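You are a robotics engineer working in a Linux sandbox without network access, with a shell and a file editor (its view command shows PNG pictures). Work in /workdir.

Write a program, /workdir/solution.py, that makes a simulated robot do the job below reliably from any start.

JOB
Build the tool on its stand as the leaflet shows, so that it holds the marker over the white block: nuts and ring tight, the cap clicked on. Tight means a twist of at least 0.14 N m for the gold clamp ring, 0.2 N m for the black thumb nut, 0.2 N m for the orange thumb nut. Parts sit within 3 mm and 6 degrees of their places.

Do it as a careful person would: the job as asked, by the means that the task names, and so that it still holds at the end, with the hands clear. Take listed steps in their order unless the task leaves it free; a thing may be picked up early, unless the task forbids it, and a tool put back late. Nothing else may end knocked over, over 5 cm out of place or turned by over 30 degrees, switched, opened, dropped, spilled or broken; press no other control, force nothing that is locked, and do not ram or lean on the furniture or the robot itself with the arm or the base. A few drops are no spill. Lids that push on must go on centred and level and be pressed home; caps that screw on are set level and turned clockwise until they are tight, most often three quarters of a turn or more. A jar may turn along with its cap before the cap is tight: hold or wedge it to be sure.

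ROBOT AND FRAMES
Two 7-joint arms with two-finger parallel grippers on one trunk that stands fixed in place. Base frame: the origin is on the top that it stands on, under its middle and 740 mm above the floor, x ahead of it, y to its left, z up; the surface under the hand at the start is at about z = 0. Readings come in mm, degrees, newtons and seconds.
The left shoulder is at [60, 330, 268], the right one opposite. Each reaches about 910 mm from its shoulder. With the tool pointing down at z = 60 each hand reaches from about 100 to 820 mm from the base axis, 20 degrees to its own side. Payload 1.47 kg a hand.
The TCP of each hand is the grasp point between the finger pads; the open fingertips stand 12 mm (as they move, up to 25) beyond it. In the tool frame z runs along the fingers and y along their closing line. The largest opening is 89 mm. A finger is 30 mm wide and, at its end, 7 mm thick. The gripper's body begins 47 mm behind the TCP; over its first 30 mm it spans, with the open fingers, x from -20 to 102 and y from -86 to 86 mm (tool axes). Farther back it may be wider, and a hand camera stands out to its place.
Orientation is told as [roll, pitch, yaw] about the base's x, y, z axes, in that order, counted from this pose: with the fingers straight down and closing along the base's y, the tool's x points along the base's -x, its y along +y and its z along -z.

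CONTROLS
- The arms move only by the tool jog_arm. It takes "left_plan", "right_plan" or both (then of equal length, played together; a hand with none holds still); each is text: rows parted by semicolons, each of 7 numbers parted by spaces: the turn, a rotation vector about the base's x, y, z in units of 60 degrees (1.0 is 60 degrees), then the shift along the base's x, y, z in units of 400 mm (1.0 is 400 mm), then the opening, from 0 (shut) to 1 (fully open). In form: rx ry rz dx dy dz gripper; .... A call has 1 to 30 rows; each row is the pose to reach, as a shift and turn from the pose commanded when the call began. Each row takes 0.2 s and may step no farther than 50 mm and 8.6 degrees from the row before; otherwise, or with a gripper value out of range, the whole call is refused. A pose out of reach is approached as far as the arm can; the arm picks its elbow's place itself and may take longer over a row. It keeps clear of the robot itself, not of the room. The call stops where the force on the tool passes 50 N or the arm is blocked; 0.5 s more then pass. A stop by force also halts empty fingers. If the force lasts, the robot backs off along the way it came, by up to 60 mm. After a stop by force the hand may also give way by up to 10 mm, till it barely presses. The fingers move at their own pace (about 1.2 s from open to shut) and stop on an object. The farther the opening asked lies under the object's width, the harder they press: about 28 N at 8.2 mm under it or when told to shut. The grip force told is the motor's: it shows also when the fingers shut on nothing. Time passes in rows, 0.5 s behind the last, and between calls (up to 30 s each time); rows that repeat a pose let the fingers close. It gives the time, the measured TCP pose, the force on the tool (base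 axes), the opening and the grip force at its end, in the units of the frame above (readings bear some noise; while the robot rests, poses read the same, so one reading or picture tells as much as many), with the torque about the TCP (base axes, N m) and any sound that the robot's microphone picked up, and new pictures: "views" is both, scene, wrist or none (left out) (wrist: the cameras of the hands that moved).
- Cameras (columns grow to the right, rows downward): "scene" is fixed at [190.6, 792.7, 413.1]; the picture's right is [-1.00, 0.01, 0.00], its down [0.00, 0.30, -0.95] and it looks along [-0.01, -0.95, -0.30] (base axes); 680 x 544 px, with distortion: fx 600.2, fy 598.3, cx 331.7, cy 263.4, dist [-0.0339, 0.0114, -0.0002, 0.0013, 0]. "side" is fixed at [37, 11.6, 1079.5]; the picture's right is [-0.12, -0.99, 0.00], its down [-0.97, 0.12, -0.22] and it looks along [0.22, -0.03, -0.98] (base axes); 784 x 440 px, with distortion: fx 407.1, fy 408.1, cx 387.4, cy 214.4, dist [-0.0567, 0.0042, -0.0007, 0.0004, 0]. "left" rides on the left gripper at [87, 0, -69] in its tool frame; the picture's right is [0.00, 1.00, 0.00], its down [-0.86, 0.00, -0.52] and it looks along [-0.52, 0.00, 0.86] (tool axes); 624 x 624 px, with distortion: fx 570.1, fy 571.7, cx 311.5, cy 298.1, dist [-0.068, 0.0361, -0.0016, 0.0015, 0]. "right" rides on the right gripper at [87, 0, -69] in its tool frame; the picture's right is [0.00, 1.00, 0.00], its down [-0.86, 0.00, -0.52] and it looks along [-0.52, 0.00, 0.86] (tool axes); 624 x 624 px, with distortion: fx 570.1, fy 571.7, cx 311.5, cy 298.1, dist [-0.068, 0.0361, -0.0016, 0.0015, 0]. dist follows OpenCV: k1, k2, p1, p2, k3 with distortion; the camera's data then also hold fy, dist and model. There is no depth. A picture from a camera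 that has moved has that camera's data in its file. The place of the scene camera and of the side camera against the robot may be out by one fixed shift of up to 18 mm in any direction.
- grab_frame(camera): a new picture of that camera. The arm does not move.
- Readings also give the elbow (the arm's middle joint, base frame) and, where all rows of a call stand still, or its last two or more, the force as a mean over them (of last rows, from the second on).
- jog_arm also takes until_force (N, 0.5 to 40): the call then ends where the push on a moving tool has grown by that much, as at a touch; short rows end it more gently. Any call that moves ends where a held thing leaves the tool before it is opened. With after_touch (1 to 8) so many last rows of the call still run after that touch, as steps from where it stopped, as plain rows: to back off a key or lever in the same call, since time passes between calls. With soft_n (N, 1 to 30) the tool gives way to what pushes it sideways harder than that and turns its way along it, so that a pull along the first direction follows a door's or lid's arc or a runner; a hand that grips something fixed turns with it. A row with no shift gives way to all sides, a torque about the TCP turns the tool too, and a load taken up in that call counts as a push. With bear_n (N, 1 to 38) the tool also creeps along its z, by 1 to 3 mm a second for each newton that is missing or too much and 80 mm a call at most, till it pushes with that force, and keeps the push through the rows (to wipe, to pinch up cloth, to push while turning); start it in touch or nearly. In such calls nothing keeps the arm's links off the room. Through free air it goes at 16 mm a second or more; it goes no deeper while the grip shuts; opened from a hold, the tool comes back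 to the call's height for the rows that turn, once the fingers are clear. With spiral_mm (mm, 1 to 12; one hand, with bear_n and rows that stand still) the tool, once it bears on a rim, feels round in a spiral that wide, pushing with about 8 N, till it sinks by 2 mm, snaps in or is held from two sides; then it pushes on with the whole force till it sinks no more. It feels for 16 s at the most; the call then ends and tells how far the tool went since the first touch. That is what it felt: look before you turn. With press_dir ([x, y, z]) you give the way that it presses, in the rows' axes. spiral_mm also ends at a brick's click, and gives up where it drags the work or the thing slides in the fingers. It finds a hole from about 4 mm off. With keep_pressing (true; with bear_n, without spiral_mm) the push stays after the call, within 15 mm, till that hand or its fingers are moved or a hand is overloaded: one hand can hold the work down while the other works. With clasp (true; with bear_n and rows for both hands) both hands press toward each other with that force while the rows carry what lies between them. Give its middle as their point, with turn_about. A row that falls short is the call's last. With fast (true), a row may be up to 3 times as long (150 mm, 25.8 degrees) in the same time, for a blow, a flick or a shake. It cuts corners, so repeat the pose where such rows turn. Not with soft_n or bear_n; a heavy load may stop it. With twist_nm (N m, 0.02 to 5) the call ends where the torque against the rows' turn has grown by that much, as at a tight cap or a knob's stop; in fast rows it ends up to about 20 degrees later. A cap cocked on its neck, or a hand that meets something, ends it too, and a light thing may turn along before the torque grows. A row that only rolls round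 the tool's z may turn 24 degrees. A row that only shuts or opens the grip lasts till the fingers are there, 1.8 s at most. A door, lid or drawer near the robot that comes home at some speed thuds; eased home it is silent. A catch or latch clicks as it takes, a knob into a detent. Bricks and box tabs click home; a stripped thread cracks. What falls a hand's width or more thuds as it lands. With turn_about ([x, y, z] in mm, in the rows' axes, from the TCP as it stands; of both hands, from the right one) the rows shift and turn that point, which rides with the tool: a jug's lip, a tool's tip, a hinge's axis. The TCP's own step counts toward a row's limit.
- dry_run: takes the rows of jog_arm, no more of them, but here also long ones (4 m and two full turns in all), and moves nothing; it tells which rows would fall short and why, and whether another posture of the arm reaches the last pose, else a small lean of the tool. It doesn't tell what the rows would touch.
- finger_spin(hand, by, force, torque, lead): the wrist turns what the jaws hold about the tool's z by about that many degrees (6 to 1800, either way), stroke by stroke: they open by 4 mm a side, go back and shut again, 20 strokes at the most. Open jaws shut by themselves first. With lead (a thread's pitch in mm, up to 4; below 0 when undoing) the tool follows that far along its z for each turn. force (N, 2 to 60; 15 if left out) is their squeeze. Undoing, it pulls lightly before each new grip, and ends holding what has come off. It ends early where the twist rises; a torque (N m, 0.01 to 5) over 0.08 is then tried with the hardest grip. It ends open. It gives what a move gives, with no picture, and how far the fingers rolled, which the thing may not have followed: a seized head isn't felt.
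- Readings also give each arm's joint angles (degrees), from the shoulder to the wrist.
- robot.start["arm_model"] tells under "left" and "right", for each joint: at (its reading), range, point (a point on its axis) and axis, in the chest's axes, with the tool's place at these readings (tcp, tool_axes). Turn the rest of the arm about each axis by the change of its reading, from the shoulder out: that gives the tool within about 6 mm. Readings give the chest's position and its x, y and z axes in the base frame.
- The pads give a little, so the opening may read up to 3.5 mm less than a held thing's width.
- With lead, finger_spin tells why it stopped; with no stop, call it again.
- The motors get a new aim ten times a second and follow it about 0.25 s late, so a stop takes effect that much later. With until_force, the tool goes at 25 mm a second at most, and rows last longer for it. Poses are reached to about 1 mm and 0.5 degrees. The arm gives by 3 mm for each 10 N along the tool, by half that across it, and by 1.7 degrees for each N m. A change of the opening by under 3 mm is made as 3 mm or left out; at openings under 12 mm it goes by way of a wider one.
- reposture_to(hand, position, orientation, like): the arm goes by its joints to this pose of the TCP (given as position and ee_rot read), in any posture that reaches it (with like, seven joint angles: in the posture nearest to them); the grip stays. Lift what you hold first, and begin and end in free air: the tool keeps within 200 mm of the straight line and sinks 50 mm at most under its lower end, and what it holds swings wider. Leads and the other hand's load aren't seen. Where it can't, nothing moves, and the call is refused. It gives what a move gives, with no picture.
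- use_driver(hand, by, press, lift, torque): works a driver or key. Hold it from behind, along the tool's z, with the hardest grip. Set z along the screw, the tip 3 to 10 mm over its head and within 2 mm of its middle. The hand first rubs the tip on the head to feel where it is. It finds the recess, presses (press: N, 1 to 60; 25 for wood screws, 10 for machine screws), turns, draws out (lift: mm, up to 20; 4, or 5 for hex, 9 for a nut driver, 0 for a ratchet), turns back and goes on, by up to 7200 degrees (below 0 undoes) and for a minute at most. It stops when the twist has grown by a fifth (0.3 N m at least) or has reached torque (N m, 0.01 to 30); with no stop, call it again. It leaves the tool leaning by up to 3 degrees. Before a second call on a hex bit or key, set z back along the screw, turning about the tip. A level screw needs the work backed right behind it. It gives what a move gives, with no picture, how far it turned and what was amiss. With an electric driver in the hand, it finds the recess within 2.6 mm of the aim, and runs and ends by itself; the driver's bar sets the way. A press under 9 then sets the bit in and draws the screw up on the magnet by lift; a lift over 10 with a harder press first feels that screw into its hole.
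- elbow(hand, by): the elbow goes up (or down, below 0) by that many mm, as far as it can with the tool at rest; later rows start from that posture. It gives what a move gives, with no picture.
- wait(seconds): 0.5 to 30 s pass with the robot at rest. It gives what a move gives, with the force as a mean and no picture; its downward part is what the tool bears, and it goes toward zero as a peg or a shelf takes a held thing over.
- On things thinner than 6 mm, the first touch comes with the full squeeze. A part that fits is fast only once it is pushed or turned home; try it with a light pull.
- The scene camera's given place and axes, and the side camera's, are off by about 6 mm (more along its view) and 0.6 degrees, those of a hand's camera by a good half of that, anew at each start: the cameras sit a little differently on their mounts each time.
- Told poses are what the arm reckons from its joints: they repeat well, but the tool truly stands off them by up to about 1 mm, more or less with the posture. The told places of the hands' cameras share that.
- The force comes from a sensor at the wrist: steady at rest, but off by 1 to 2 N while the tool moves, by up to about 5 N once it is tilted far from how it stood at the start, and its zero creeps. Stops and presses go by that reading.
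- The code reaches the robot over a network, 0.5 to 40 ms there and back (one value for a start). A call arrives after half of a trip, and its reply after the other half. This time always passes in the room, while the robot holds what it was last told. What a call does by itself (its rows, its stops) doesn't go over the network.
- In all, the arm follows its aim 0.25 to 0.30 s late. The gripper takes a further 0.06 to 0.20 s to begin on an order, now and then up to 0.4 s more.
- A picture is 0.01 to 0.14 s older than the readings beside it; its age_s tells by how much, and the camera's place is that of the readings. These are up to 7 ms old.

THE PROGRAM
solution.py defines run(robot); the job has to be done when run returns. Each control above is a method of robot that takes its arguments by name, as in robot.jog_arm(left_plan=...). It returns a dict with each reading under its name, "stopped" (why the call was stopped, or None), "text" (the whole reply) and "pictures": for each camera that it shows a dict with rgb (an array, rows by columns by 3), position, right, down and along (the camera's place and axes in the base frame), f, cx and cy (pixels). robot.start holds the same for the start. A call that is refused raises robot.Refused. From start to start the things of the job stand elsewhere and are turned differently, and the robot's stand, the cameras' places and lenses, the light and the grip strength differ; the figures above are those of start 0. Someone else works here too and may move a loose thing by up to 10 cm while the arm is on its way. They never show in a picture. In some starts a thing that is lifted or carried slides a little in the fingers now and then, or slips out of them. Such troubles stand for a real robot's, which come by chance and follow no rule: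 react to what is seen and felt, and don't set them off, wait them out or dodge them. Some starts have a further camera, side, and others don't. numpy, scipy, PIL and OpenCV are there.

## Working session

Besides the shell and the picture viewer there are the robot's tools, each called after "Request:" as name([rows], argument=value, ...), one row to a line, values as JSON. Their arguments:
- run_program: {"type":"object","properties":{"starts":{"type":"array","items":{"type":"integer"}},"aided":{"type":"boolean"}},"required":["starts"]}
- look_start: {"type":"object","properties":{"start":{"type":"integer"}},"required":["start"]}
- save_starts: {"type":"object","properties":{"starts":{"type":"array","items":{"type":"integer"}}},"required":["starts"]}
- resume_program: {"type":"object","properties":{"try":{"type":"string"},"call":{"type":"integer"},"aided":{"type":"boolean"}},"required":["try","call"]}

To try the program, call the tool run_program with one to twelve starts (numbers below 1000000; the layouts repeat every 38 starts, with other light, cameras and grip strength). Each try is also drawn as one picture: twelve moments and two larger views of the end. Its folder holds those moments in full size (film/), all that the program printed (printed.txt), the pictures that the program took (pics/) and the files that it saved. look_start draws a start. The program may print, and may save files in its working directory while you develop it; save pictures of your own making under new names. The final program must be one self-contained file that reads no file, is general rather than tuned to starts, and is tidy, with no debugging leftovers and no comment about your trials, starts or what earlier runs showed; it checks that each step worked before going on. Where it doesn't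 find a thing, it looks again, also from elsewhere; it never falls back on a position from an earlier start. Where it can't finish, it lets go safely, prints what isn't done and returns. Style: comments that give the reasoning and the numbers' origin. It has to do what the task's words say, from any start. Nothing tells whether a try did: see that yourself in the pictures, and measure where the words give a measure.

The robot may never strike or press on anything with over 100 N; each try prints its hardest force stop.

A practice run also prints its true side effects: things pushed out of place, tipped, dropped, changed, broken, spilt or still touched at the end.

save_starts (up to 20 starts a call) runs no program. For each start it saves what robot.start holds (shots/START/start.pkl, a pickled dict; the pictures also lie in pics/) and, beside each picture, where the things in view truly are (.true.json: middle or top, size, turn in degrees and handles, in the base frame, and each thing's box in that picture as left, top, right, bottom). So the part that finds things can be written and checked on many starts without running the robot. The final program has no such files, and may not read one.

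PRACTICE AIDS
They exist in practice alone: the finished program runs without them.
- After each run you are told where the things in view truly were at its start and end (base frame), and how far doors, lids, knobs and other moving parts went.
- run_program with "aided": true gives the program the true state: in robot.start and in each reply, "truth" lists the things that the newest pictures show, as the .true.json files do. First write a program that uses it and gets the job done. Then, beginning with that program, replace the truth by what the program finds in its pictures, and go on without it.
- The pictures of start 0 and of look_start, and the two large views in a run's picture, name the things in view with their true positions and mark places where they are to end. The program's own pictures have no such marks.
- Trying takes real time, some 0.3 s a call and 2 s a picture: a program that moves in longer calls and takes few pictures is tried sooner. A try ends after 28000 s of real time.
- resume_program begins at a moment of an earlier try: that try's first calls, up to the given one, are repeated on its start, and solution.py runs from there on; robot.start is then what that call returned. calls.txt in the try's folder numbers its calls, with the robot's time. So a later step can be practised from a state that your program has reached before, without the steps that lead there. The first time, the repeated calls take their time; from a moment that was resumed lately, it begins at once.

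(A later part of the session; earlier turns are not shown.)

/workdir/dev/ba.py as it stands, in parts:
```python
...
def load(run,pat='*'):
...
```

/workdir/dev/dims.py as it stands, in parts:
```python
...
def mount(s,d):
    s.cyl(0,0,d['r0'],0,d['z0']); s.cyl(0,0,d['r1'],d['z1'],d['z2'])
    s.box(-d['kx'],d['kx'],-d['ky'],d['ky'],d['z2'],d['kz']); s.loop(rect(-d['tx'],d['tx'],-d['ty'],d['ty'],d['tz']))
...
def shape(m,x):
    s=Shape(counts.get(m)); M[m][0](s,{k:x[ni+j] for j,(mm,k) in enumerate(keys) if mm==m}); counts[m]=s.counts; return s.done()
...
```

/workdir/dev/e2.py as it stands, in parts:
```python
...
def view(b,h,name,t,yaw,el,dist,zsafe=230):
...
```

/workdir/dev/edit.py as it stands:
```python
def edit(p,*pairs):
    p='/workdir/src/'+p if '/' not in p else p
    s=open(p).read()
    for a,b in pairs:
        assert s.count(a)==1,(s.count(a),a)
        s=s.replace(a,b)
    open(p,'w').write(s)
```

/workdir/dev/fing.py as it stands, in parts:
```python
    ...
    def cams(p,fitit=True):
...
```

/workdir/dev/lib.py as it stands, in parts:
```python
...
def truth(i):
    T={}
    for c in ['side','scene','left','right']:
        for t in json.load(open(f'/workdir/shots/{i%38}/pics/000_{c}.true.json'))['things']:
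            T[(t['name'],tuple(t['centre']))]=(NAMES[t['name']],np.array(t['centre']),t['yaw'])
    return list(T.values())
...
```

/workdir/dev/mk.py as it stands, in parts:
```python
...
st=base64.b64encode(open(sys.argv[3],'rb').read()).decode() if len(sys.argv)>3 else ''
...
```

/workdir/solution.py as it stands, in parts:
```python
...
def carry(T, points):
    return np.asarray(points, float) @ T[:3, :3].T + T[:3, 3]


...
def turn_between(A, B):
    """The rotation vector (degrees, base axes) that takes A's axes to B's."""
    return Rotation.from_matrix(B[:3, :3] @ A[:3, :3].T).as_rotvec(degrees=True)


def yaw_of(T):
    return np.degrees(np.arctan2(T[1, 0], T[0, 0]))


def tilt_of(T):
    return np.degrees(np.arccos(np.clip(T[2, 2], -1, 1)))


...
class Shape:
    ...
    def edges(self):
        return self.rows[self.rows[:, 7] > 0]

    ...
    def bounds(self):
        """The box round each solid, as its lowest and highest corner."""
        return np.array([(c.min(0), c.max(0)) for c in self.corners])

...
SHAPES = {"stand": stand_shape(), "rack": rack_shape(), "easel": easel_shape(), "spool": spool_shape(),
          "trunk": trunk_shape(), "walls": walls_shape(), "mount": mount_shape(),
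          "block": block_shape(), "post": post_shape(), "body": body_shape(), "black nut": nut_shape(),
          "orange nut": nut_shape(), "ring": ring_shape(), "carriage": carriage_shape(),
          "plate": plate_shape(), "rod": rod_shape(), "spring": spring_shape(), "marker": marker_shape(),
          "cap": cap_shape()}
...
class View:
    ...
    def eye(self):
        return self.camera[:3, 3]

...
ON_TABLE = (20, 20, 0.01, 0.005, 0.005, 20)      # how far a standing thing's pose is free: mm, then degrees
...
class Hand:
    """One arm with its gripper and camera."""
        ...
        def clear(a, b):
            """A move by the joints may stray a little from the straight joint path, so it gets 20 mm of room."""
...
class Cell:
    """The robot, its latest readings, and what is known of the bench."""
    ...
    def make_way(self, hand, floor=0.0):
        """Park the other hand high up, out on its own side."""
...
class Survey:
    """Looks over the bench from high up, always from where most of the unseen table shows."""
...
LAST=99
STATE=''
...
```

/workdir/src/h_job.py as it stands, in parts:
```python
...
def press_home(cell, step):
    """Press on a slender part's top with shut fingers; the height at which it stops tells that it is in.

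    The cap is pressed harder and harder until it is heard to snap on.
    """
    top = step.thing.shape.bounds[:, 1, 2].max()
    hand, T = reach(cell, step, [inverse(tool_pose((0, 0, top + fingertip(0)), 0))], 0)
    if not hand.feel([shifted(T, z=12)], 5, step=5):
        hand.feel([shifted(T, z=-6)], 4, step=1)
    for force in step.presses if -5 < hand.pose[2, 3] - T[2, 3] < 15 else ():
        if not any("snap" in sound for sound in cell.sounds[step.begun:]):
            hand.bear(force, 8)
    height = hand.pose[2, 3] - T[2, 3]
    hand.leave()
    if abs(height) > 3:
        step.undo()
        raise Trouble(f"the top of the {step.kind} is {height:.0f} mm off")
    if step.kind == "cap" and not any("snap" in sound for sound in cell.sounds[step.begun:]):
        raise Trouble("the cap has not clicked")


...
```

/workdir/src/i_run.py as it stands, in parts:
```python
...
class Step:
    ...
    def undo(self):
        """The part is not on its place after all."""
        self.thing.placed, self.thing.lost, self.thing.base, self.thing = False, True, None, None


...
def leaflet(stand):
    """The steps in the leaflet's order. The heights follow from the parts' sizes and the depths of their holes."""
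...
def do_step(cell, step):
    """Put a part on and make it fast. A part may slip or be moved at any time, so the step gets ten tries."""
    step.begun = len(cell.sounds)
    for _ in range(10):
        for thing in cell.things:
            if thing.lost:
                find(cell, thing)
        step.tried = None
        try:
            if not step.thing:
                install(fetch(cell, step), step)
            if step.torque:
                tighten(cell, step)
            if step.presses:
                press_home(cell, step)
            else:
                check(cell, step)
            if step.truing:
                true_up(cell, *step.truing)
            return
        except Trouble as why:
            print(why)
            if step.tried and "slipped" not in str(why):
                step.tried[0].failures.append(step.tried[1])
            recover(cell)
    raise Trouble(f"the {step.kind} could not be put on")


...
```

```bash
cd /workdir; for f in hooks.py r1.py mk.py fake.py lib.py edit.py lg.sh sf.py build.sh drops.py t11.py t8.py e8.py t13.py; do echo "=== $f"; cat dev/$f; done
```

```text
=== hooks.py

# ---- development hooks
import pickle, time, base64, traceback, sys
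np.set_printoptions(precision=2, suppress=True, linewidth=220)
class D: n = 0; cell = None; file = None; fits = []; t0 = time.time(); looks = []; truth = {}
def log(*a):
    if D.file is None: D.file = open('log.txt', 'w')
    print(*[round(float(x), 2) if isinstance(x, (float, np.floating)) else x for x in a], file=D.file, flush=True)
_call = Cell.call
def _logged_call(self, control, **k):
    D.cell = self
    try: r = _call(self, control, **k)
    except Trouble as e:
        D.n += 1; log('  #%d' % D.n, control, 'REFUSED', e); raise
    D.n += 1
    side = k.get('hand') or k.get('camera') or ('left' if 'left_plan' in k else 'right')
    if control == 'grab_frame':
        if 'truth' in r: D.truth[D.n] = r['truth']
        log('  #%d look %s' % (D.n, side)); return r
    extra = {a: b for a, b in k.items() if not a.endswith('_plan') and a not in ('views', 'hand', 'position', 'orientation', 'like')}
    if control == 'dry_run': log('  #%d dry' % D.n, r['text'][:200]); return r
    known = ('time_s', 'chest', 'left_', 'right_')
    more = [l for l in r['text'].split('\n') if l and not l.startswith(known) and 'joints allow' not in l]
    log('  #%d t%.0f/%.0f %s %s' % (D.n, r['time_s'], time.time() - D.t0, control[:3], side[0]), len(k.get(side + '_plan', '').split(';')), extra or '', r[side + '_position'], r[side + '_ee_rot'],
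        'F', r[side + '_force'], 'M', r[side + '_torque'], 'w', r[side + '_grip_width'], r[side + '_gripper_force'], *more)
    return r
Cell.call = _logged_call
_look = Hand.look
def _numbered_look(self):
    v = _look(self); v.n = D.n; D.looks.append(D.n); return v
Hand.look = _numbered_look
KIND = {id(s): k for k, s in SHAPES.items()}
_fit = fit
def fit(view, shape, T, free=ON_TABLE, reaches=(6, 4, 3, 2, 2), others=(), axes=None, riders=()):
    R, s = _fit(view, shape, T, free, reaches, others, axes, riders)
    who = sys._getframe(1).f_code.co_name
    if who not in ('search', '<listcomp>', 'calibrate'):
        A = (np.eye(4) if axes is None else axes)[:3, :3]
        log('    fit', who, KIND.get(id(shape)), 'sup %.2f' % s, 'd', A.T @ (carry(R, shape.middle) - carry(T, shape.middle)), A.T @ turn_between(T, R))
        D.fits.append(dict(n=getattr(view, 'n', 0), side=view.hand.side, mount=view.hand.mount.copy(), opening=view.opening, who=who, kind=KIND.get(id(shape)), T0=T, T=R, sup=s, free=free, axes=axes, reaches=reaches,
                           riders=[(KIND.get(id(a)), b) for a, b in riders], others=[(KIND.get(id(a)), b) for a, b in others]))
    return R, s
_search = search
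def search(view, kind, around, radius, count=4, others=()):
    r = _search(view, kind, around, radius, count, others)
    if radius < 300:
        log('    search', kind, radius, [(round(float(s), 2), (T[:2, 3] - around).round(1).tolist()) for s, T in r])
        for s, T in r[:1]: D.fits.append(dict(n=getattr(view, 'n', 0), side=view.hand.side, mount=view.hand.mount.copy(), opening=view.opening, who='search', kind=kind, T0=T, T=T, sup=s, riders=[], others=[(KIND.get(id(a)), b) for a, b in others]))
    return r
def snapshot(cell, steps, name):
    st = dict(n=D.n, things=[{k: v for k, v in t.__dict__.items() if k != 'shape'} for t in cell.things],
              hands=[dict(mount=h.mount, aim=h.aim, seen=getattr(h, 'seen', None), opening=h.opening, hold=h.hold, load=cell.things.index(h.load) if h.load else None) for h in cell.hands],
              steps=[cell.things.index(s.thing) if s.thing else None for s in steps], model=D.model,
              readings={k: v for k, v in cell.readings.items() if k not in ('pictures', 'truth')})
    pickle.dump(st, open('state_%s.pkl' % name, 'wb')); pickle.dump((D.fits, D.looks), open('fits.pkl', 'wb')); pickle.dump(D.truth, open('truth.pkl', 'wb'))
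def restore(robot, st):
    robot.start['arm_model'] = st['model']; cell = Cell(robot); cell.things = []
    for d in st['things']:
        t = Thing(d['kind'], d['pose']); t.__dict__.update(d); cell.things.append(t)
    for h, d in zip(cell.hands, st['hands']):
        h.__dict__.update(d); h.load = None if d['load'] is None else cell.things[d['load']]
    steps = leaflet(cell.all_of('stand')[0])
    for s, k in zip(steps, st['steps']): s.thing = None if k is None else cell.things[k]
    D.n = st['n']; D.model = st['model']
    return cell, steps
=== r1.py

def run(robot):
    steps = []
    try:
        if STATE:
            cell, steps = restore(robot, pickle.loads(base64.b64decode(STATE))); survey = Survey(cell)
        else:
            D.model = robot.start['arm_model']; cell = Cell(robot); survey = Survey(cell); survey.run()
            steps = leaflet(cell.all_of('stand')[0])
            for t in cell.things: log(t.kind, t.pose[:3, 3], yaw_of(t.pose))
        D.steps = steps
        for k, step in enumerate(steps[:LAST]):
            if step.thing: continue
            snapshot(cell, steps, k); log('STEP', k, step.kind, 'at call', D.n)
            do_step(cell, step, survey)
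    except Exception as e:
        log(traceback.format_exc()); print('ENDED', repr(e))
    if steps: snapshot(cell, steps, 'end')
    for h in cell.hands: log(h.side, h.mount[:3, 3], turn_between(np.eye(4), h.mount))
=== mk.py
"""mk.py runner [last] [state.pkl]"""
import sys,glob,base64,ast,pickle
src=''.join(open(f).read() for f in sorted(glob.glob('/workdir/src/[a-y]_*.py')))+open('/workdir/dev/hooks.py').read()
last=int(sys.argv[2]) if len(sys.argv)>2 else 99
st=base64.b64encode(open(sys.argv[3],'rb').read()).decode() if len(sys.argv)>3 else ''
if st: print('resume at call',pickle.load(open(sys.argv[3],'rb'))['n'])
src+=f'\nLAST={last}\nSTATE={st!r}\n'+open('/workdir/dev/'+sys.argv[1]).read()
ast.parse(src); open('/workdir/solution.py','w').write(src)
=== fake.py
"""a kinematic stand-in for the robot, for planning checks"""
import sys; sys.path.insert(0,'/workdir/dev')
from lib import *
class Refused(Exception): pass
class Fake:
    Refused=Refused
    def __init__(s,i):
        s.start=pickle.load(open(f'/workdir/shots/{i%38}/start.pkl','rb')); s.r=dict(s.start)
        s.arm={h:Arm(s.start['arm_model'][h],pose(*s.start['chest position'])) for h in('left','right')}; s.n=0
    def setq(s,h,q,T):
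        s.r=dict(s.r); s.r[h+'_joint angles']=list(q); s.r[h+'_position']=list(T[:3,3]); s.r[h+'_ee_rot']=list(Rotation.from_matrix((T@DOWN)[:3,:3]).as_euler('xyz',degrees=True)); s.r['stopped']=None; s.n+=1
        return s.r
    def reposture_to(s,hand,position,orientation,like): return s.setq(hand,like,pose(*position,*orientation[::-1])@DOWN)
    def jog_arm(s,**k):
        h='left' if 'left_plan' in k else 'right'; row=np.array(k[h+'_plan'].split(';')[-1].split(),float)
        T=pose(*s.r[h+'_position'],*s.r[h+'_ee_rot'][::-1])@DOWN; T=twisted(T,np.r_[row[3:6]*400,np.radians(row[:3]*60)],T[:3,3])
        Q=s.arm[h].postures(T); q=Q[norm(Q-s.r[h+'_joint angles']).argmin()]; s.setq(h,q,T); s.r[h+'_grip_width']=row[6]*88.8; return s.r
    def dry_run(s,**k): return {'stopped':None}
    def grab_frame(s,camera): return {'pictures':s.start['pictures']}
def load_state(run,name):
    st=pickle.load(open(f'/workdir/runs/{run}/state_{name}.pkl','rb')); r=Fake(int(run.split('start')[1]))
    if 'readings' in st: r.r.update(st['readings']); r.start.update(st['readings'])
    cell=Cell(r); cell.things=[]
    for d in st['things']:
        t=Thing(d['kind'],d['pose']); t.__dict__.update(d); cell.things.append(t)
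    for h,d in zip(cell.hands,st['hands']):
        h.__dict__.update(d); h.load=None if d['load'] is None else cell.things[d['load']]
    steps=leaflet(cell.all_of('stand')[0])
    for s,k in zip(steps,st['steps']): s.thing=None if k is None else cell.things[k]
    return cell,steps
np.set_printoptions(precision=2,suppress=True,linewidth=200)
=== lib.py
"""loads the src parts as one module namespace"""
import glob,sys,types,pickle,os,json
m=types.ModuleType('sol')
for f in sorted(glob.glob('/workdir/src/[a-y]_*.py')): exec(compile(open(f).read(),f,'exec'),m.__dict__)
globals().update({k:v for k,v in m.__dict__.items() if not k.startswith('__')})
class FakeHand:
    def __init__(s,e=np.zeros(6)):
        s.mount=np.eye(4); s.mount[:3,3]=e[:3]; s.mount[:3,:3]=Rotation.from_rotvec(e[3:],degrees=True).as_matrix()
def overlay(view,items,zoom=None,size=620,gamma=.7,rot=True):
    im=(255*(view.rgb[:,:,::-1]/255.)**gamma).astype(np.uint8); P=[]
    for it in items:
        sh,T=it[:2]; sh=SHAPES[sh] if isinstance(sh,str) else sh
        s=Sight(view,sh,T); P.append(view.project(carry(T,s.points))[0])
    A=np.concatenate(P) if P else np.zeros((0,2))
    if zoom and len(A): lo=A.min(0)-zoom; hi=A.max(0)+zoom
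    else: lo=np.zeros(2); hi=view.size
    z=size/max(hi-lo); im=cv2.warpAffine(im,np.array([[z,0,-z*lo[0]],[0,z,-z*lo[1]]]),(size,size),flags=cv2.INTER_CUBIC)
    for k,p in enumerate(P):
        for u in (p-lo)*z: cv2.circle(im,(int(u[0]*16),int(u[1]*16)),12,[(0,0,255),(0,255,0),(255,0,255),(0,255,255)][k%4],-1,cv2.LINE_AA,4)
    return cv2.rotate(im,cv2.ROTATE_180) if rot else im
NAMES={'block mount':'mount','white sample block':'block','profile post':'post','tool body':'body','marker carriage':'carriage','green spring plate':'plate','black thumb nut':'black nut','orange thumb nut':'orange nut','gold clamp ring':'ring','guide rod':'rod','coil spring':'spring','tracing marker':'marker','red pen cap':'cap'}
def truth(i):
    T={}
    for c in ['side','scene','left','right']:
        for t in json.load(open(f'/workdir/shots/{i%38}/pics/000_{c}.true.json'))['things']:
            T[(t['name'],tuple(t['centre']))]=(NAMES[t['name']],np.array(t['centre']),t['yaw'])
    return list(T.values())
def picture(run,n,side):
    looks=pickle.load(open(f'/workdir/runs/{run}/fits.pkl','rb'))[1]
    f=sorted(glob.glob(f'/workdir/runs/{run}/pics/*.json'),key=lambda f:int(os.path.basename(f).split('_')[0]))[looks.index(n)-len(looks)][:-5]
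    p=json.load(open(f+'.json')); p['rgb']=cv2.imread(f+'.png')[:,:,::-1].copy(); return p
def view_of(run,f):
    h=FakeHand(); h.mount=f['mount']; return View(picture(run,f['n'],f['side']),h,f['opening'])
=== edit.py
def edit(p,*pairs):
    p='/workdir/src/'+p if '/' not in p else p
    s=open(p).read()
    for a,b in pairs:
        assert s.count(a)==1,(s.count(a),a)
        s=s.replace(a,b)
    open(p,'w').write(s)
=== lg.sh
#!/bin/bash
# lg.sh run from-pattern [n]
awk "/$2/{f=1} f" /workdir/runs/$1/log.txt | grep -v "^  File\|^    [a-z~^]* *[a-z_.]*(\|~~~\|^Traceback" | sed 's/, /,/g; s/stopped in row/STOP/; s/(left hand): //; s/(right hand): //; s/the force on the tool changed by as.*/force/' | cut -c1-${W:-190} | head -${3:-60}
=== sf.py
"""sf.py run [call numbers...]: overlay of the logged fits -> view/a.png"""
from lib import *
from mont import mont
run=sys.argv[1]; fits,looks=pickle.load(open(f'/workdir/runs/{run}/fits.pkl','rb')); ims=[];lab=[]
zoom=int(os.environ.get('Z',40)); size=int(os.environ.get('S',400))
for a in sys.argv[2:]:
    n=int(a.rstrip('r')); F=[f for f in fits if f['n']==n]
    if a.endswith('r') or not F:
        ims.append(cv2.resize(cv2.rotate((255*(picture(run,n,'')['rgb'][:,:,::-1]/255.)**.7).astype(np.uint8),cv2.ROTATE_180),(size,size),interpolation=cv2.INTER_AREA)); lab.append(a); continue
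    last={}
    for f in F: last[f['who'],f['kind']]=f
    for f in last.values():
        ims.append(overlay(view_of(run,f),[(f['kind'],f['T'])]+[(k,f['T']@inverse(f['T0'])@T) for k,T in f['riders']],zoom,size)); lab.append(f"{n} {f['who']} {f['kind']} {f['sup']:.2f}")
mont(ims,'/workdir/view/a.png',min(len(ims),int(os.environ.get('C',4))),1,lab)
=== build.sh
#!/bin/bash
cd /workdir; cat src/[a-y]_*.py "$@" > solution.py; python -c "import ast;ast.parse(open('/workdir/solution.py').read())"; wc -l solution.py
=== drops.py
from lib import *
from mont import mont
def drop(name):
    s,k=name.split('.'); run=f'023_start{s}'; d=pickle.load(open(f'/workdir/runs/{run}/drops.pkl','rb'))[int(k)]
    h=FakeHand(); h.mount=d['mount']; d['views']=[View(picture(run,n,''),h,88.8) for n in d['looks']]
    return d
def crop(v,c,r,size=200):
    p,depth=v.project(np.array([c],float)); p=p[0]; half=r*v.focal[0]/depth[0]; z=size/(2*half)
    im=(255*(v.rgb[:,:,::-1]/255.)**.8).astype(np.uint8)
    return cv2.rotate(cv2.warpAffine(im,np.array([[z,0,-z*(p[0]-half)],[0,z,-z*(p[1]-half)]]),(size,size),flags=cv2.INTER_CUBIC),cv2.ROTATE_180)
if __name__=='__main__':
    ims=[];lab=[]
    for n in sys.argv[1:]:
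        d=drop(n); r=max(d['true']['size'])*.6+12
        for v in d['views'][-2:]: ims.append(crop(v,d['true']['centre'],r)); lab.append(n+' t%d'%d['true']['tilt'])
    mont(ims,'/workdir/view/a.png',8,1,lab)
=== t11.py
from fake import *
cell,steps=load_state(sys.argv[1],sys.argv[2]); step=steps[int(sys.argv[2])]
for t in cell.things: print(t.kind,t.pose[:3,3].round(1),round(yaw_of(t.pose),1),round(tilt_of(t.pose),1),end='; ')
print()
for h in cell.hands:
    print(h.side,h.pose[:3,3])
    for t in cell.all_of(step.kind):
        if t.placed: continue
        P=picks(h,t,(0,)); print(' picks',[round(p.cost,1) for p in P])
        for p in P:
            around=Surroundings(h,skip=[t]); boxes = swept(hand_boxes(p.width + RELEASE), step.entry + VIEW_GAP)
            print('  ',[(round(around.gap(boxes,s@inverse(p.hold)),1),round(around.posture([s@inverse(p.hold)])[0],1)) for s in step.seats()[::3]])
=== t8.py
"""offline planning check: the nominal pipeline on survey data"""
from fake import *
import lib,time
np.set_printoptions(precision=2,suppress=True,linewidth=200)
for run in sys.argv[1:]:
    i=int(run.split('start')[1]); cell=Cell(Fake(i)); f=f'/tmp/things_{run}.pkl'
    if not os.path.exists(f):
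        S=Survey(cell)
        for n,(h,p) in enumerate(pickle.load(open(f'runs/{run}/survey.pkl','rb'))): S.study(View(p,cell.hands[h=='right'],88.8))
        pickle.dump([(t.kind,t.pose) for t in cell.things],open(f,'wb'))
    cell.things=[Thing(*a) for a in pickle.load(open(f,'rb'))]
    for h in cell.hands: cell.make_way(h)
    for step in leaflet(cell.all_of('stand')[0]):
        t=time.time(); opts=[(direct_pick(cell.hands,th,step),th) for th in cell.all_of(step.kind) if not th.placed]
        good=[o for o in opts if o[0]]
        if good:
            p,th=min(good,key=lambda o:o[0].cost); c,seat,q=best_seat(Surroundings(p.hand,[th]),step,p.hold,p.width)
            print(step.kind,p.hand.side,round(p.cost,2),round(c,2),p.opening,p.joints.round(),q.round(),'seat yaw',round(yaw_of(inverse(cell.all_of('stand')[0].pose)@seat@inverse(p.hold)@DOWN)),round(time.time()-t,1))
        else:
            th=opts[0][1]; print(step.kind,'NONE',th.pose[:2,3],[(p.hand.side,round(p.cost,1)) for h in cell.hands for p in picks(h,th,(0,-15,15,-30,30))[:2]],round(time.time()-t,1)); seat=step.seats()[0]
        th.pose=seat@pose(z=-step.drop); th.placed=True; step.thing=th
=== e8.py

NAMES={'block mount':'mount','white sample block':'block','profile post':'post','tool body':'body','marker carriage':'carriage','green spring plate':'plate','black thumb nut':'black nut','orange thumb nut':'orange nut','gold clamp ring':'ring','guide rod':'rod','coil spring':'spring','tracing marker':'marker','red pen cap':'cap'}
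def aim_at(cell, hand, point, yaw, dist):
    for dy in (0, 30, -30, 60, -60, 90, -90):
        T = tool_pose(point, yaw + dy) @ pose(*(-CAMERA[:3, 3] - dist * CAMERA[:3, 2]))
        around = Surroundings(hand)
        if around.tool_gap(T, FULL_OPENING) < 25 or around.posture([T])[0] > 3: continue
        try: hand.travel(T, opening=FULL_OPENING); return hand.look()
        except Trouble as e: log(e)
def run(robot):
    D.model = robot.start['arm_model']; cell = Cell(robot); survey = Survey(cell); survey.run()
    steps = leaflet(cell.all_of('stand')[0])
    rng = np.random.default_rng(int(abs(cell.all_of('stand')[0].pose[1, 3]) * 10))
    out = []
    order = ['post', 'rod', 'spring', 'marker', 'cap', 'rod', 'spring', 'post', 'black nut', 'ring', 'orange nut', 'plate', 'carriage', 'mount', 'block', 'body']
    for kind in order:
        try:
            opts = [(p.cost, t, p) for t in cell.all_of(kind) for h in cell.hands for p in picks(h, t, (0,))[:1]]
            if not opts: continue
            _, thing, pick = min(opts, key=lambda o: o[0]); hand = pick.hand
            cell.make_way(hand)
            mode = rng.choice(['lift', 'top', 'side']); real = False
            global APPROACH
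            try:
                take(pick, thing)
            except Trouble as e:
                if 'left the tool' not in str(e): raise
                real = True
            if not real:
                A = hand.aim; w = pick.width + 20
                toward = cell.all_of('stand')[0].pose[:3, 3] - A[:3, 3]; toward[2] = 0; toward /= norm(toward)
                if mode == 'lift': rows = [(shifted(A, z=-10 * k), 0) for k in range(1, 5)] + [(shifted(A, z=-40 + 10 * k), w) for k in range(1, 6)]
                elif mode == 'top': rows = [(A, w)] * 2
                else:
                    v = rng.uniform(10, 30); rows = [(shifted(A, z=20), 0), (shifted(A, z=40), 0)] + [(shifted(A, *(toward[:2] * v * k), 40), 0 if k < 1 else w) for k in range(1, 5)]
                real = 'left the tool' in str(hand.jog(rows))
            hand.load = None; cell.things.remove(thing); at = hand.pose[:3, 3].copy(); start = carry(thing.pose, thing.shape.middle)
            hand.move(shifted(hand.pose, z=30), FULL_OPENING)
            cell.call('wait', seconds=2)
            yaw = yaw_of(hand.pose @ DOWN); ns = []
            v = aim_at(cell, hand, (*at[:2], 0), yaw, 380); ns.append(v.n)
            known = [carry(t.pose, t.shape.middle) for t in cell.all_of(kind)] + [o['true']['centre'] for o in out if o['kind'] == kind and o['true']]
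            c = [t for t in D.truth[v.n] if NAMES[t['name']] == kind and all(norm(np.array(t['centre']) - k) > 8 for k in known)]
            true = c[0] if c else None
            if true:
                for turn in (0, 100):
                    v = aim_at(cell, hand, (*true['centre'][:2], 0), yaw + turn, 330 if turn else 300)
                    if v: ns.append(v.n)
            out.append(dict(kind=kind, mode='REAL' if real else str(mode), at=at, start=start, true=true, looks=ns, side=hand.side, mount=hand.mount, things=[(t.kind, t.pose.copy()) for t in cell.things]))
            log('DROP', kind, out[-1]['mode'], true and (np.array(true['centre']) - (*at[:2], 0), true['tilt'], true['foot_top_z']))
            pickle.dump(out, open('drops.pkl', 'wb'))
        except Exception as e:
            log('FAIL', kind, repr(e))
            for h in cell.hands:
                if h.load: cell.things.remove(h.load); h.load = None; h.set_fingers(FULL_OPENING)
    snapshot(cell, steps, 'end')
=== t13.py
from drops import *
import time
from multiprocessing import Pool
KINDS=sys.argv[1].split(',')
def one(s):
    out=[]; extra=[]
    for k,d0 in enumerate(pickle.load(open(f'/workdir/runs/023_start{s}/drops.pkl','rb'))):
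        t=d0['true']; name=f'{s}.{k}'
        if not t: continue
        if KINDS!=['all'] and d0['kind'] not in KINDS+['rod','spring','marker']: continue
        d=drop(name); known=[Thing(k,T) for k,T in d['things'] if k!='walls']+extra
        c=np.array(t['centre'])+np.random.default_rng(1).normal(size=3)*6; c[2]=max(c[2],8)
        t0=time.time(); clues=[Clues(v,known,d['kind'],c) for v in d['views']]
        sc,T=best_pose(clues,d['kind'],c); sh=SHAPES[d['kind']]; dt=time.time()-t0
        if T is None: print(name,d["kind"],"none"); continue
        th=Thing(d['kind'],T); extra.append(th)
        if KINDS!=['all'] and d0['kind'] not in KINDS: continue
        fs=best_pose([Clues(v,known+[th],d['kind'],c) for v in d['views']],d['kind'],c+(20,20,0))[0]
        tilt=tilt_of(T); tt=t['tilt']
        if d['kind'] in EITHER_END: tilt=min(tilt,180-tilt); tt=min(tt,180-tt)
        out.append((d['kind'],f"{name} {sc:.2f}/{fs:.2f} e{norm(carry(T,sh.middle)-t['centre']):.0f} t{tilt-tt:+.0f}",overlay(d['views'][-1],[(sh,T)],18,200),name))
    return out
R=sum(Pool(2).map(one,(1,3,4,5,7,10),1),[])
for k in dict.fromkeys(r[0] for r in R): print(k,' | '.join(r[1] for r in R if r[0]==k))
mont([r[2] for r in R][:32],'/workdir/view/a.png',8,1,[r[3] for r in R])
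```

```bash
cd /workdir; cat > /tmp/ed.py <<'EOF'
import sys; sys.path.insert(0,'/workdir/dev')
from edit import edit
edit('h_job.py',("    top = step.thing.shape.bounds[:, 1, 2].max()\n","    top = step.thing.shape.edges[:, 2].max()\n"))
edit('i_run.py',('''        self.thing.placed, self.thing.lost, self.thing.base, self.thing = False, True, None, None
''','''        self.thing.placed, self.thing.lost, self.thing.base = False, True, None
        self.thing, self.turned = None, 0.0
'''),
('''    step.begun = len(cell.sounds)
''','''    step.begun = len(cell.sounds)
    for hand in cell.hands:
        hand.failures.clear()
'''))
EOF
python /tmp/ed.py
cat > dev/hooks.py <<'EOF'

# ---- development hooks
import pickle, time, base64, traceback, sys, io, builtins
np.set_printoptions(precision=2, suppress=True, linewidth=220)
class D: n = 0; cell = None; file = None; fits = []; t0 = time.time(); looks = []; truth = {}; robot = None; steps = []; model = None; cams = {}; before = None
def log(*a):
    if D.file is None: D.file = open('log.txt', 'w')
    builtins.print(*[round(float(x), 2) if isinstance(x, (float, np.floating)) else x for x in a], file=D.file, flush=True)
def print(*a):
    builtins.print('#%d' % D.n, *[str(x)[:150] for x in a]); log('PRINT', *a)
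def P(T):
    return None if T is None else '[%.1f %.1f %.1f y%.1f t%.1f]' % (*T[:3, 3], yaw_of(T), tilt_of(T))
_call = Cell.call
def _logged_call(self, control, **k):
    D.cell = self
    if D.before: k = D.before(self, control, k)
    try: r = _call(self, control, **k)
    except Trouble as e:
        D.n += 1; log('  #%d' % D.n, control, 'REFUSED', e); raise
    D.n += 1
    side = k.get('hand') or k.get('camera') or ('left' if 'left_plan' in k else 'right')
    if control == 'grab_frame':
        if 'truth' in r: D.truth[D.n] = r['truth']
        log('  #%d look %s' % (D.n, side)); return r
    extra = {a: b for a, b in k.items() if not a.endswith('_plan') and a not in ('views', 'hand', 'position', 'orientation', 'like', 'press_dir')}
    if control == 'dry_run': log('  #%d dry' % D.n, r['text'][:200]); return r
    known = ('time_s', 'chest', 'left_', 'right_')
    more = [l for l in r['text'].split('\n') if l and not l.startswith(known) and 'joints allow' not in l]
    log('  #%d t%.0f/%.0f %s %s' % (D.n, r['time_s'], time.time() - D.t0, control[:3], side[0]), len(k.get(side + '_plan', '').split(';')), extra or '', r[side + '_position'], r[side + '_ee_rot'],
        'F', r[side + '_force'], 'M', r[side + '_torque'], 'w', r[side + '_grip_width'], r[side + '_gripper_force'], *more)
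    return r
Cell.call = _logged_call
_look = Hand.look
def _numbered_look(self):
    v = _look(self); v.n = D.n; D.looks.append(D.n); D.cams[D.n] = (self.side, self.mount.copy(), v.opening); return v
Hand.look = _numbered_look
KIND = {id(s): k for k, s in SHAPES.items()}
def note(view, who, shape, T0, T, s, **more):
    D.fits.append(dict(n=getattr(view, 'n', 0), side=view.hand.side, mount=view.hand.mount.copy(), opening=view.opening, who=who, kind=KIND.get(id(shape)), T0=T0, T=T, sup=s, **{'riders': [], 'others': [], **more}))
_fit = fit
def fit(view, shape, T, free=ON_TABLE, reaches=(6, 4, 3, 2, 2), others=(), axes=None, riders=()):
    R, s = _fit(view, shape, T, free, reaches, others, axes, riders)
    who = sys._getframe(1).f_code.co_name
    if who not in ('search', '<listcomp>', 'calibrate'):
        A = (np.eye(4) if axes is None else axes)[:3, :3]
        log('    fit', who, KIND.get(id(shape)), 'sup %.2f' % s, 'd', A.T @ (carry(R, shape.middle) - carry(T, shape.middle)), A.T @ turn_between(T, R))
        note(view, who, shape, T, R, s, free=free, axes=axes, reaches=reaches, riders=[(KIND.get(id(a)), b) for a, b in riders], others=[(KIND.get(id(a)), b) for a, b in others])
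    return R, s
_search = search
def search(view, kind, around, radius, count=4, others=()):
    r = _search(view, kind, around, radius, count, others)
    if radius < 300:
        log('    search', kind, radius, [(round(float(s), 2), (T[:2, 3] - around).round(1).tolist()) for s, T in r])
        for s, T in r[:1]: note(view, 'search', SHAPES[kind], T, T, s, others=[(KIND.get(id(a)), b) for a, b in others])
    return r
_polish = polish
def polish(clues, shape, T, *a, **k):
    s, R = _polish(clues, shape, T, *a, **k)
    who = sys._getframe(1).f_code.co_name
    if who not in ('best_pose', '<listcomp>'):
        log('    polish', who, KIND.get(id(shape)), '%.2f' % s, P(T), '->', P(R))
        for c in clues: note(c.view, who, shape, T, R, s)
    return s, R
_best_pose = best_pose
def best_pose(clues, kind, centre):
    s, T = _best_pose(clues, kind, centre); log('    best_pose', kind, centre, '%.2f' % s, P(T))
    for c in clues if T is not None else (): note(c.view, 'best%d' % len(D.fits), SHAPES[kind], T, T, s)
    return s, T
_leads = leads
def leads(*a):
    r = _leads(*a); log('    leads', [(round(float(m), 2), p.round().tolist(), int(v)) for m, p, v in r]); return r
_plan = plan
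def plan(cell, step, starts, relays=None):
    if relays is not None: return _plan(cell, step, starts, relays)
    t = time.time(); r = cost, thing, pick, spot = _plan(cell, step, starts)
    log('  PLAN %s cost %.1f (%.1fs)' % (step.kind, cost, time.time() - t), *(() if pick is None else (pick.hand.side, 'pick %.1f pitch %d graze %s open %.0f' % (pick.cost, pick.pitch, pick.grazing, pick.opening), 'thing', P(thing.pose), 'spot', P(spot))))
    return r
def _announce(name):
    f = globals()[name]
    def g(*a, **k):
        log(' >', name, *[getattr(x, 'kind', '') for x in a if hasattr(x, 'kind')]); return f(*a, **k)
    globals()[name] = g
for _name in ('find', 'set_down', 'install', 'tighten', 'press_home', 'check', 'true_up', 'recover', 'lower'): _announce(_name)
_find = find
def find(cell, thing):
    snapshot(cell, D.steps, 'find%d' % D.n)
    _find(cell, thing); log('  FOUND', thing.kind, P(thing.pose), 'middle', thing.middle, 'in rack' * bool(thing.base)); builtins.print('#%d found' % D.n, thing.kind, P(thing.pose))
CLASSES = {c.__name__: c for c in (Thing, Step, Hand, Cell, Pick, Arm)}
class Saver(pickle.Pickler):
    def persistent_id(self, o):
        if isinstance(o, type) and CLASSES.get(o.__name__) is o: return 'c', o.__name__
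        if isinstance(o, Shape): return 's', KIND[id(o)]
        if o is D.robot: return 'r', 0
class Loader(pickle.Unpickler):
    def persistent_load(self, p):
        return CLASSES[p[1]] if p[0] == 'c' else SHAPES[p[1]] if p[0] == 's' else D.robot
def snapshot(cell, steps, name):
    keep = cell.readings; cell.readings = {k: v for k, v in keep.items() if k not in ('pictures', 'truth')}
    f = io.BytesIO(); Saver(f).dump((cell, [{k: s.__dict__[k] for k in ('thing', 'turned', 'begun')} for s in steps])); cell.readings = keep
    pickle.dump(dict(n=D.n, blob=f.getvalue(), done=getattr(D, 'done', 0)), open('state_%s.pkl' % name, 'wb'))
    pickle.dump((D.fits, D.looks, D.cams), open('fits.pkl', 'wb')); pickle.dump(D.truth, open('truth.pkl', 'wb'))
def restore(robot, st):
    D.robot = robot; cell, saved = Loader(io.BytesIO(st['blob'])).load()
    steps = leaflet(cell.stand)
    for s, d in zip(steps, saved): s.__dict__.update(d)
    D.n, D.done = st['n'], st['done']
    return cell, steps
EOF
cat > dev/r1.py <<'EOF'

def run(robot):
    steps = []; D.robot = robot; D.done = 0
    try:
        if STATE:
            cell, steps = restore(robot, pickle.loads(base64.b64decode(STATE)))
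        else:
            cell = Cell(robot); Survey(cell).run()
            steps = leaflet(cell.stand)
            for t in cell.things: log(t.kind, P(t.pose), 'LOST' * t.lost)
        D.steps = steps
        for k, step in list(enumerate(steps))[D.done:LAST]:
            snapshot(cell, steps, k); log('STEP', k, step.kind, 'at call', D.n)
            do_step(cell, step); D.done = k + 1
        print('built')
    except Exception as e:
        log(traceback.format_exc()); print('ENDED at step %d' % D.done, repr(e))
    if steps: snapshot(cell, steps, 'end')
    for h in cell.hands:
        log(h.side, h.mount[:3, 3], turn_between(np.eye(4), h.mount))
        if D.done == 17: cell.make_way(h)
EOF
sed -i 's/fits,looks=pickle.load(open(f.\/workdir\/runs\/{run}\/fits.pkl.,.rb.))/fits,looks,cams=pickle.load(open(f"\/workdir\/runs\/{run}\/fits.pkl","rb"))/' dev/sf.py; grep -n cams dev/sf.py
python dev/mk.py r1.py 99; python -c "
import importlib.util,sys
s=importlib.util.spec_from_file_location('sol','/workdir/solution.py'); m=importlib.util.module_from_spec(s); s.loader.exec_module(m); print('ok')"; python -m pyflakes solution.py 2>&1 | head; grep -rn "heard" runs/020_start10/log.txt | head -3; grep -rhn "heard" runs/0*/log.txt | sed 's/.*heard/heard/' | sort | uniq -c | head
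```

```text
4:run=sys.argv[1]; fits,looks,cams=pickle.load(open(f"/workdir/runs/{run}/fits.pkl","rb")); ims=[];lab=[]
ok
python3.13: No module named pyflakes
149:  #570 t1176/317 jog r 6 {'bear_n': 30} [288.4, -361.8, 213.1] [0.1, 0.3, -165.2] F [-0.6, -2.7, 16.2] M [-0.11, -0.06, 0.02] w 15.4 27.7 heard: snap
      1 heard: snap
     60 heard: thud
      2 heard: thud stopped (left hand): the held thing left the tool; the commanded pose is now the measured one
      1 heard: thud, thud stopped (left hand): the held thing left the tool; the commanded pose is now the measured one
```

Request:
run_program(starts=[10])

```text
start 10: the program ran to its end; ended at 221 s after 77 calls; force stops 0; side effects: none; picture: runs/024_start10/film.png
truly, at the start (base frame, mm): block mount middle [149.0, -474.0, 17.0], turned 52.0 degrees; white sample block middle [337.0, -728.0, 21.0], turned -67.0 degrees; profile post middle [258.0, -51.0, 38.0], turned -83.0 degrees; profile post middle [441.0, -215.0, 38.0], turned 174.0 degrees; tool body middle [268.0, 102.0, 54.0], turned -1.0 degrees; guide rod middle [425.0, -413.0, 52.0], turned -90.0 degrees; coil spring middle [426.0, -487.0, 37.0], turned -90.0 degrees; guide rod middle [425.0, -453.0, 52.0], turned -90.0 degrees; coil spring middle [426.0, -522.0, 37.0], turned -90.0 degrees; marker carriage middle [418.0, -294.0, 18.0], turned -76.0 degrees; green spring plate middle [587.0, -559.0, 6.0], turned 74.0 degrees; tracing marker middle [425.0, -597.0, 84.0], turned -90.0 degrees; black thumb nut middle [107.0, 14.0, 8.0], turned -14.0 degrees; black thumb nut middle [411.0, -11.0, 8.0], turned -3.0 degrees; orange thumb nut middle [96.0, -120.0, 8.0], turned -167.0 degrees; gold clamp ring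 middle [292.0, -463.0, 8.0], turned 19.0 degrees
truly, at the end (base frame, mm): block mount middle [149.0, -474.0, 17.0], turned 52.0 degrees; white sample block middle [337.0, -728.0, 21.0], turned -67.0 degrees; profile post middle [258.0, -51.0, 38.0], turned -83.0 degrees; profile post middle [441.0, -215.0, 38.0], turned 174.0 degrees; tool body middle [268.0, 102.0, 54.0], turned -1.0 degrees; guide rod middle [425.0, -413.0, 52.0], turned -90.0 degrees; coil spring middle [426.0, -487.0, 37.0], turned -90.0 degrees; guide rod middle [425.0, -453.0, 52.0], turned -90.0 degrees; coil spring middle [426.0, -522.0, 37.0], turned -90.0 degrees; marker carriage middle [418.0, -294.0, 18.0], turned -76.0 degrees; green spring plate middle [587.0, -559.0, 6.0], turned 74.0 degrees; tracing marker middle [425.0, -597.0, 84.0], turned -90.0 degrees; black thumb nut middle [107.0, 14.0, 8.0], turned -14.0 degrees; black thumb nut middle [411.0, -11.0, 8.0], turned -3.0 degrees; orange thumb nut middle [96.0, -120.0, 8.0], turned -167.0 degrees; gold clamp ring middle [292.0, -463.0, 8.0], turned 19.0 degrees
#77 ENDED at step 0 Trouble('the easel was not found')
```

```bash
cd /workdir; cut -c1-170 runs/024_start10/log.txt | head -100; ls runs/024_start10 runs/024_start10/pics | head -60
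```

```text
  #1 t1/1 jog r 2  [350.5, -480.6, 400.3] [0.0, 0.0, 0.0] F [-0.1, 0.2, -0.1] M [-0.02, -0.01, 0.0] w 89.0 0.0
  #2 t6/4 rep r 1  [265.8, -504.2, 460.5] [0.0, 0.1, -149.9] F [0.0, 0.2, -0.1] M [-0.02, 0.0, 0.0] w 89.0 0.0
  #3 t8/6 jog l 4  [462.5, -3.8, 400.5] [0.0, 0.0, 0.0] F [-0.1, -0.1, -0.2] M [0.02, -0.01, 0.01] w 89.0 0.1
  #4 t12/8 rep l 1  [440.3, 240.2, 400.1] [0.0, 0.0, -150.1] F [-0.1, -0.1, -0.3] M [0.02, -0.02, 0.0] w 89.0 0.1
  #5 look left
  #6 t16/13 rep l 1  [440.3, 240.2, 400.0] [0.0, 0.0, 149.9] F [0.0, -0.1, -0.2] M [0.02, 0.0, 0.01] w 89.0 0.0
  #7 look left
  #8 t20/18 rep l 1  [329.6, 524.1, 434.2] [0.2, -0.1, 172.5] F [0.1, -0.3, -0.4] M [0.04, 0.02, 0.0] w 89.0 0.0
  #9 t23/20 rep l 1  [83.6, 600.1, 459.9] [0.1, -0.1, -165.2] F [0.2, -0.2, -0.4] M [0.02, 0.03, 0.0] w 89.0 0.1
  #10 t25/22 rep r 1  [439.4, -239.4, 400.2] [0.2, -0.1, 179.9] F [0.1, -0.3, 0.0] M [0.05, 0.01, 0.0] w 89.0 0.1
  #11 look right
  #12 t31/29 rep r 1  [259.9, -439.9, 400.0] [0.3, -0.1, -90.1] F [0.1, 0.0, -0.1] M [-0.01, 0.02, 0.0] w 89.0 0.0
  #13 look right
  #14 t35/35 rep r 1  [439.8, -139.2, 400.1] [-0.3, 0.1, -30.0] F [-0.1, 0.0, -0.4] M [0.0, -0.02, 0.0] w 89.0 0.1
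  #15 look right
  #16 t42/42 rep r 1  [407.0, -395.5, 412.6] [-1.5, 0.0, 150.6] F [-0.1, -0.3, 0.0] M [0.05, 0.0, 0.0] w 89.0 0.0
  #17 t45/44 rep r 1  [260.0, -540.4, 400.4] [0.0, -0.1, -30.0] F [0.1, -0.2, -0.1] M [0.03, 0.02, 0.0] w 89.0 0.1
  #18 look right
  #19 t53/52 rep r 1  [259.8, -540.2, 399.8] [0.0, 0.2, -150.1] F [-0.2, -0.1, -0.2] M [0.02, -0.03, 0.01] w 89.0 0.1
  #20 look right
  #21 t57/57 rep r 1  [343.1, -337.0, 399.8] [0.2, 0.1, -150.1] F [-0.2, -0.2, 0.3] M [0.03, -0.03, -0.01] w 89.0 0.0
  #22 t58/58 rep r 1  [259.7, -139.6, 400.3] [0.1, 0.2, -150.1] F [-0.1, -0.2, 0.1] M [0.04, -0.02, 0.0] w 89.0 0.0
  #23 look right
  #24 t63/65 rep r 1  [316.1, -427.5, 430.4] [0.0, -0.1, -172.5] F [-0.2, 0.2, -0.1] M [-0.04, -0.03, -0.01] w 89.0 0.1
  #25 t65/66 rep r 1  [82.8, -599.5, 459.7] [0.0, 0.0, 165.3] F [0.1, -0.3, 0.1] M [0.06, 0.01, -0.01] w 89.0 0.1
  #26 t68/69 rep l 1  [385.8, 563.7, 436.0] [-0.6, 0.0, -160.0] F [0.0, -0.1, -0.3] M [0.02, 0.0, 0.01] w 89.0 0.1
  #27 t70/70 rep l 1  [572.0, 210.0, 366.8] [-0.6, 0.3, -155.1] F [0.1, 0.0, -0.5] M [0.01, 0.01, 0.01] w 89.0 0.1
  #28 t73/72 rep l 1  [358.0, -223.2, 257.2] [-0.1, 0.1, -150.1] F [0.1, 0.0, -0.3] M [0.0, 0.01, 0.01] w 89.0 0.0
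  #29 look left
  #30 t76/76 rep l 1  [573.9, 214.3, 367.6] [-0.1, 0.2, -154.9] F [0.0, -0.2, -0.1] M [0.03, 0.0, 0.01] w 89.0 0.1
  #31 t79/78 rep l 1  [384.5, 566.0, 436.1] [-0.3, 0.1, -159.9] F [0.1, 0.0, -0.1] M [0.0, 0.02, 0.0] w 89.0 0.1
  #32 t80/79 rep l 1  [83.7, 598.3, 460.3] [0.0, -0.1, -165.1] F [0.6, 0.0, -0.3] M [0.0, 0.07, 0.0] w 89.0 0.0
  #33 t83/81 rep r 1  [229.2, -484.5, 367.3] [-0.1, -0.1, 112.9] F [-0.3, 0.2, -0.1] M [-0.02, -0.05, 0.0] w 89.0 0.0
  #34 t86/82 rep r 1  [249.5, -330.8, 256.8] [0.0, -0.2, 60.1] F [-0.2, 0.1, 0.3] M [-0.01, -0.03, 0.0] w 89.0 0.0
  #35 look right
  #36 t111/118 jog r 5  [249.2, -330.6, 400.1] [0.0, -0.2, 60.2] F [-0.1, 0.1, 0.2] M [-0.01, -0.02, 0.0] w 89.0 0.0
  #37 t114/120 rep r 1  [227.2, -484.3, 433.6] [-0.2, -0.1, 112.5] F [-0.2, 0.0, 0.0] M [0.0, -0.02, -0.01] w 89.0 0.1
  #38 t116/121 rep r 1  [83.3, -599.4, 459.9] [-0.3, 0.1, 165.2] F [-0.1, 0.3, 0.1] M [-0.04, -0.02, 0.0] w 89.0 0.0
  #39 t119/123 rep l 1  [364.5, 498.5, 437.6] [0.0, -0.2, 97.6] F [0.4, 0.0, -0.2] M [0.0, 0.06, 0.02] w 89.0 0.0
  #40 t121/125 rep l 1  [439.2, 139.6, 399.9] [0.2, 0.1, -0.1] F [0.1, 0.5, -0.3] M [-0.04, 0.01, 0.0] w 89.0 0.1
  #41 look left
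  #42 t128/131 rep l 1  [350.6, 140.1, 399.6] [-0.1, 0.2, 179.7] F [0.4, -0.1, -0.1] M [0.02, 0.06, 0.01] w 89.0 0.0
  #43 look left
  #44 t134/137 rep l 1  [440.3, 140.1, 400.4] [-0.1, 0.1, 30.1] F [0.3, -0.3, -0.1] M [0.04, 0.04, 0.02] w 89.0 0.0
  #45 look left
  #46 t141/144 rep l 1  [440.0, 539.9, 400.1] [-0.1, -0.2, -30.0] F [0.4, -0.3, -0.1] M [0.04, 0.06, 0.0] w 89.0 0.1
  #47 look left
  #48 t148/152 rep l 1  [84.0, 599.2, 460.1] [0.2, 0.0, -164.9] F [0.3, -0.1, -0.2] M [0.02, 0.03, 0.01] w 89.0 0.1
  #49 t149/153 rep r 1  [300.5, -490.1, 430.5] [-0.1, 0.1, -112.1] F [0.1, 0.2, 0.2] M [-0.01, 0.01, 0.0] w 89.0 0.0
  #50 t152/155 rep r 1  [350.3, -241.6, 400.0] [0.2, -0.1, -30.0] F [-0.2, 0.2, 0.2] M [-0.03, -0.03, 0.0] w 89.0 0.1
  #51 look right
  #52 t157/160 rep r 1  [259.9, -540.1, 399.6] [-0.1, 0.1, -120.0] F [0.1, 0.4, 0.1] M [-0.05, 0.02, 0.0] w 89.0 0.1
  #53 look right
  #54 t162/166 rep r 1  [260.0, -439.9, 400.0] [0.0, 0.1, 150.1] F [-0.4, 0.3, 0.2] M [-0.04, -0.06, 0.0] w 89.0 0.1
  #55 look right
  #56 t168/173 rep r 1  [260.5, -540.1, 399.4] [0.1, 0.0, -29.9] F [0.1, 0.2, 0.1] M [-0.03, 0.01, 0.0] w 89.0 0.0
  #57 look right
  #58 t175/179 rep r 1  [83.8, -599.4, 459.9] [-0.1, 0.0, 165.2] F [-0.2, 0.2, 0.0] M [-0.02, -0.04, 0.0] w 89.0 0.2
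  #59 t177/181 rep l 1  [425.8, 430.1, 445.8] [-0.2, -0.2, 157.8] F [0.3, 0.0, -0.1] M [0.0, 0.05, 0.0] w 89.0 0.1
  #60 t180/183 rep l 1  [350.6, -59.5, 399.6] [0.1, 0.2, 120.1] F [0.2, -0.1, -0.2] M [0.01, 0.02, 0.01] w 89.0 0.0
  #61 look left
  #62 t186/189 rep l 1  [440.1, 140.1, 399.9] [0.1, -0.1, 0.1] F [0.1, -0.1, -0.3] M [0.01, 0.02, 0.01] w 89.0 0.1
  #63 look left
  #64 t190/194 rep l 1  [365.6, 500.0, 437.0] [0.0, 0.3, 97.5] F [0.2, 0.0, -0.3] M [-0.01, 0.03, 0.01] w 89.0 0.1
  #65 t192/196 rep l 1  [84.0, 598.1, 459.8] [0.0, 0.0, -164.9] F [0.6, 0.0, -0.1] M [0.0, 0.07, 0.02] w 89.0 0.0
  #66 t196/199 rep r 1  [440.3, -439.7, 399.7] [0.1, 0.2, 60.1] F [-0.2, 0.1, -0.1] M [-0.01, -0.03, -0.01] w 89.0 0.2
  #67 look right
  #68 t203/208 rep r 1  [260.0, -539.9, 399.7] [0.1, 0.1, -120.0] F [-0.2, 0.2, 0.0] M [-0.02, -0.02, -0.01] w 89.0 0.1
  #69 look right
  #70 t208/213 rep r 1  [350.2, -339.4, 400.3] [0.2, 0.1, 179.9] F [-0.2, 0.3, -0.1] M [-0.04, -0.03, -0.01] w 89.0 0.0
  #71 look right
  #72 t212/220 rep r 1  [322.3, -447.4, 402.9] [-0.3, -0.1, 75.0] F [-0.3, 0.4, -0.2] M [-0.05, -0.05, 0.0] w 89.0 0.1
  #73 t215/222 rep r 1  [260.3, -540.2, 399.8] [0.1, -0.1, -30.1] F [-0.4, 0.2, -0.1] M [-0.02, -0.06, -0.01] w 89.0 0.1
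  #74 look right
  #75 t219/228 rep r 1  [341.5, -335.8, 402.2] [-0.4, 0.3, 90.1] F [-0.3, 0.1, 0.2] M [-0.01, -0.05, 0.0] w 89.0 0.1
  #76 t221/229 rep r 1  [260.3, -139.5, 399.8] [0.3, 0.0, -149.8] F [-0.2, 0.3, 0.0] M [-0.03, -0.04, 0.0] w 89.0 0.1
  #77 look right
Traceback (most recent call last):
  File "solution.py", line 2623, in run
    cell = Cell(robot); Survey(cell).run()
                        ~~~~~~~~~~~~~~~~^^
  File "solution.py", line 1703, in run
    raise Trouble(f"the {kind} was not found")
<run_path>.Trouble: the easel was not found

PRINT ENDED at step 0 Trouble('the easel was not found')
left [-4.    1.64 -0.19] [ 0.09 -0.03  0.29]
right [-1.67 -1.76 -0.17] [ 0.   -0.    0.31]
runs/024_start10:
calls.txt
film
film.png
log.txt
pics
printed.txt
solution.py

runs/024_start10/pics:
000_left.json
000_left.png
000_right.json
000_right.png
000_scene.json
000_scene.png
000_side.json
000_side.png
007_left.json
007_left.png
009_left.json
009_left.png
014_right.json
014_right.png
017_right.json
017_right.png
019_right.json
019_right.png
023_right.json
023_right.png
026_right.json
026_right.png
030_right.json
030_right.png
038_left.json
038_left.png
046_right.json
046_right.png
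054_left.json
054_left.png
057_left.json
057_left.png
059_left.json
059_left.png
062_left.json
062_left.png
067_right.json
067_right.png
069_right.json
069_right.png
072_right.json
072_right.png
074_right.json
074_right.png
079_left.json
079_left.png
082_left.json
082_left.png
087_right.json
087_right.png
```

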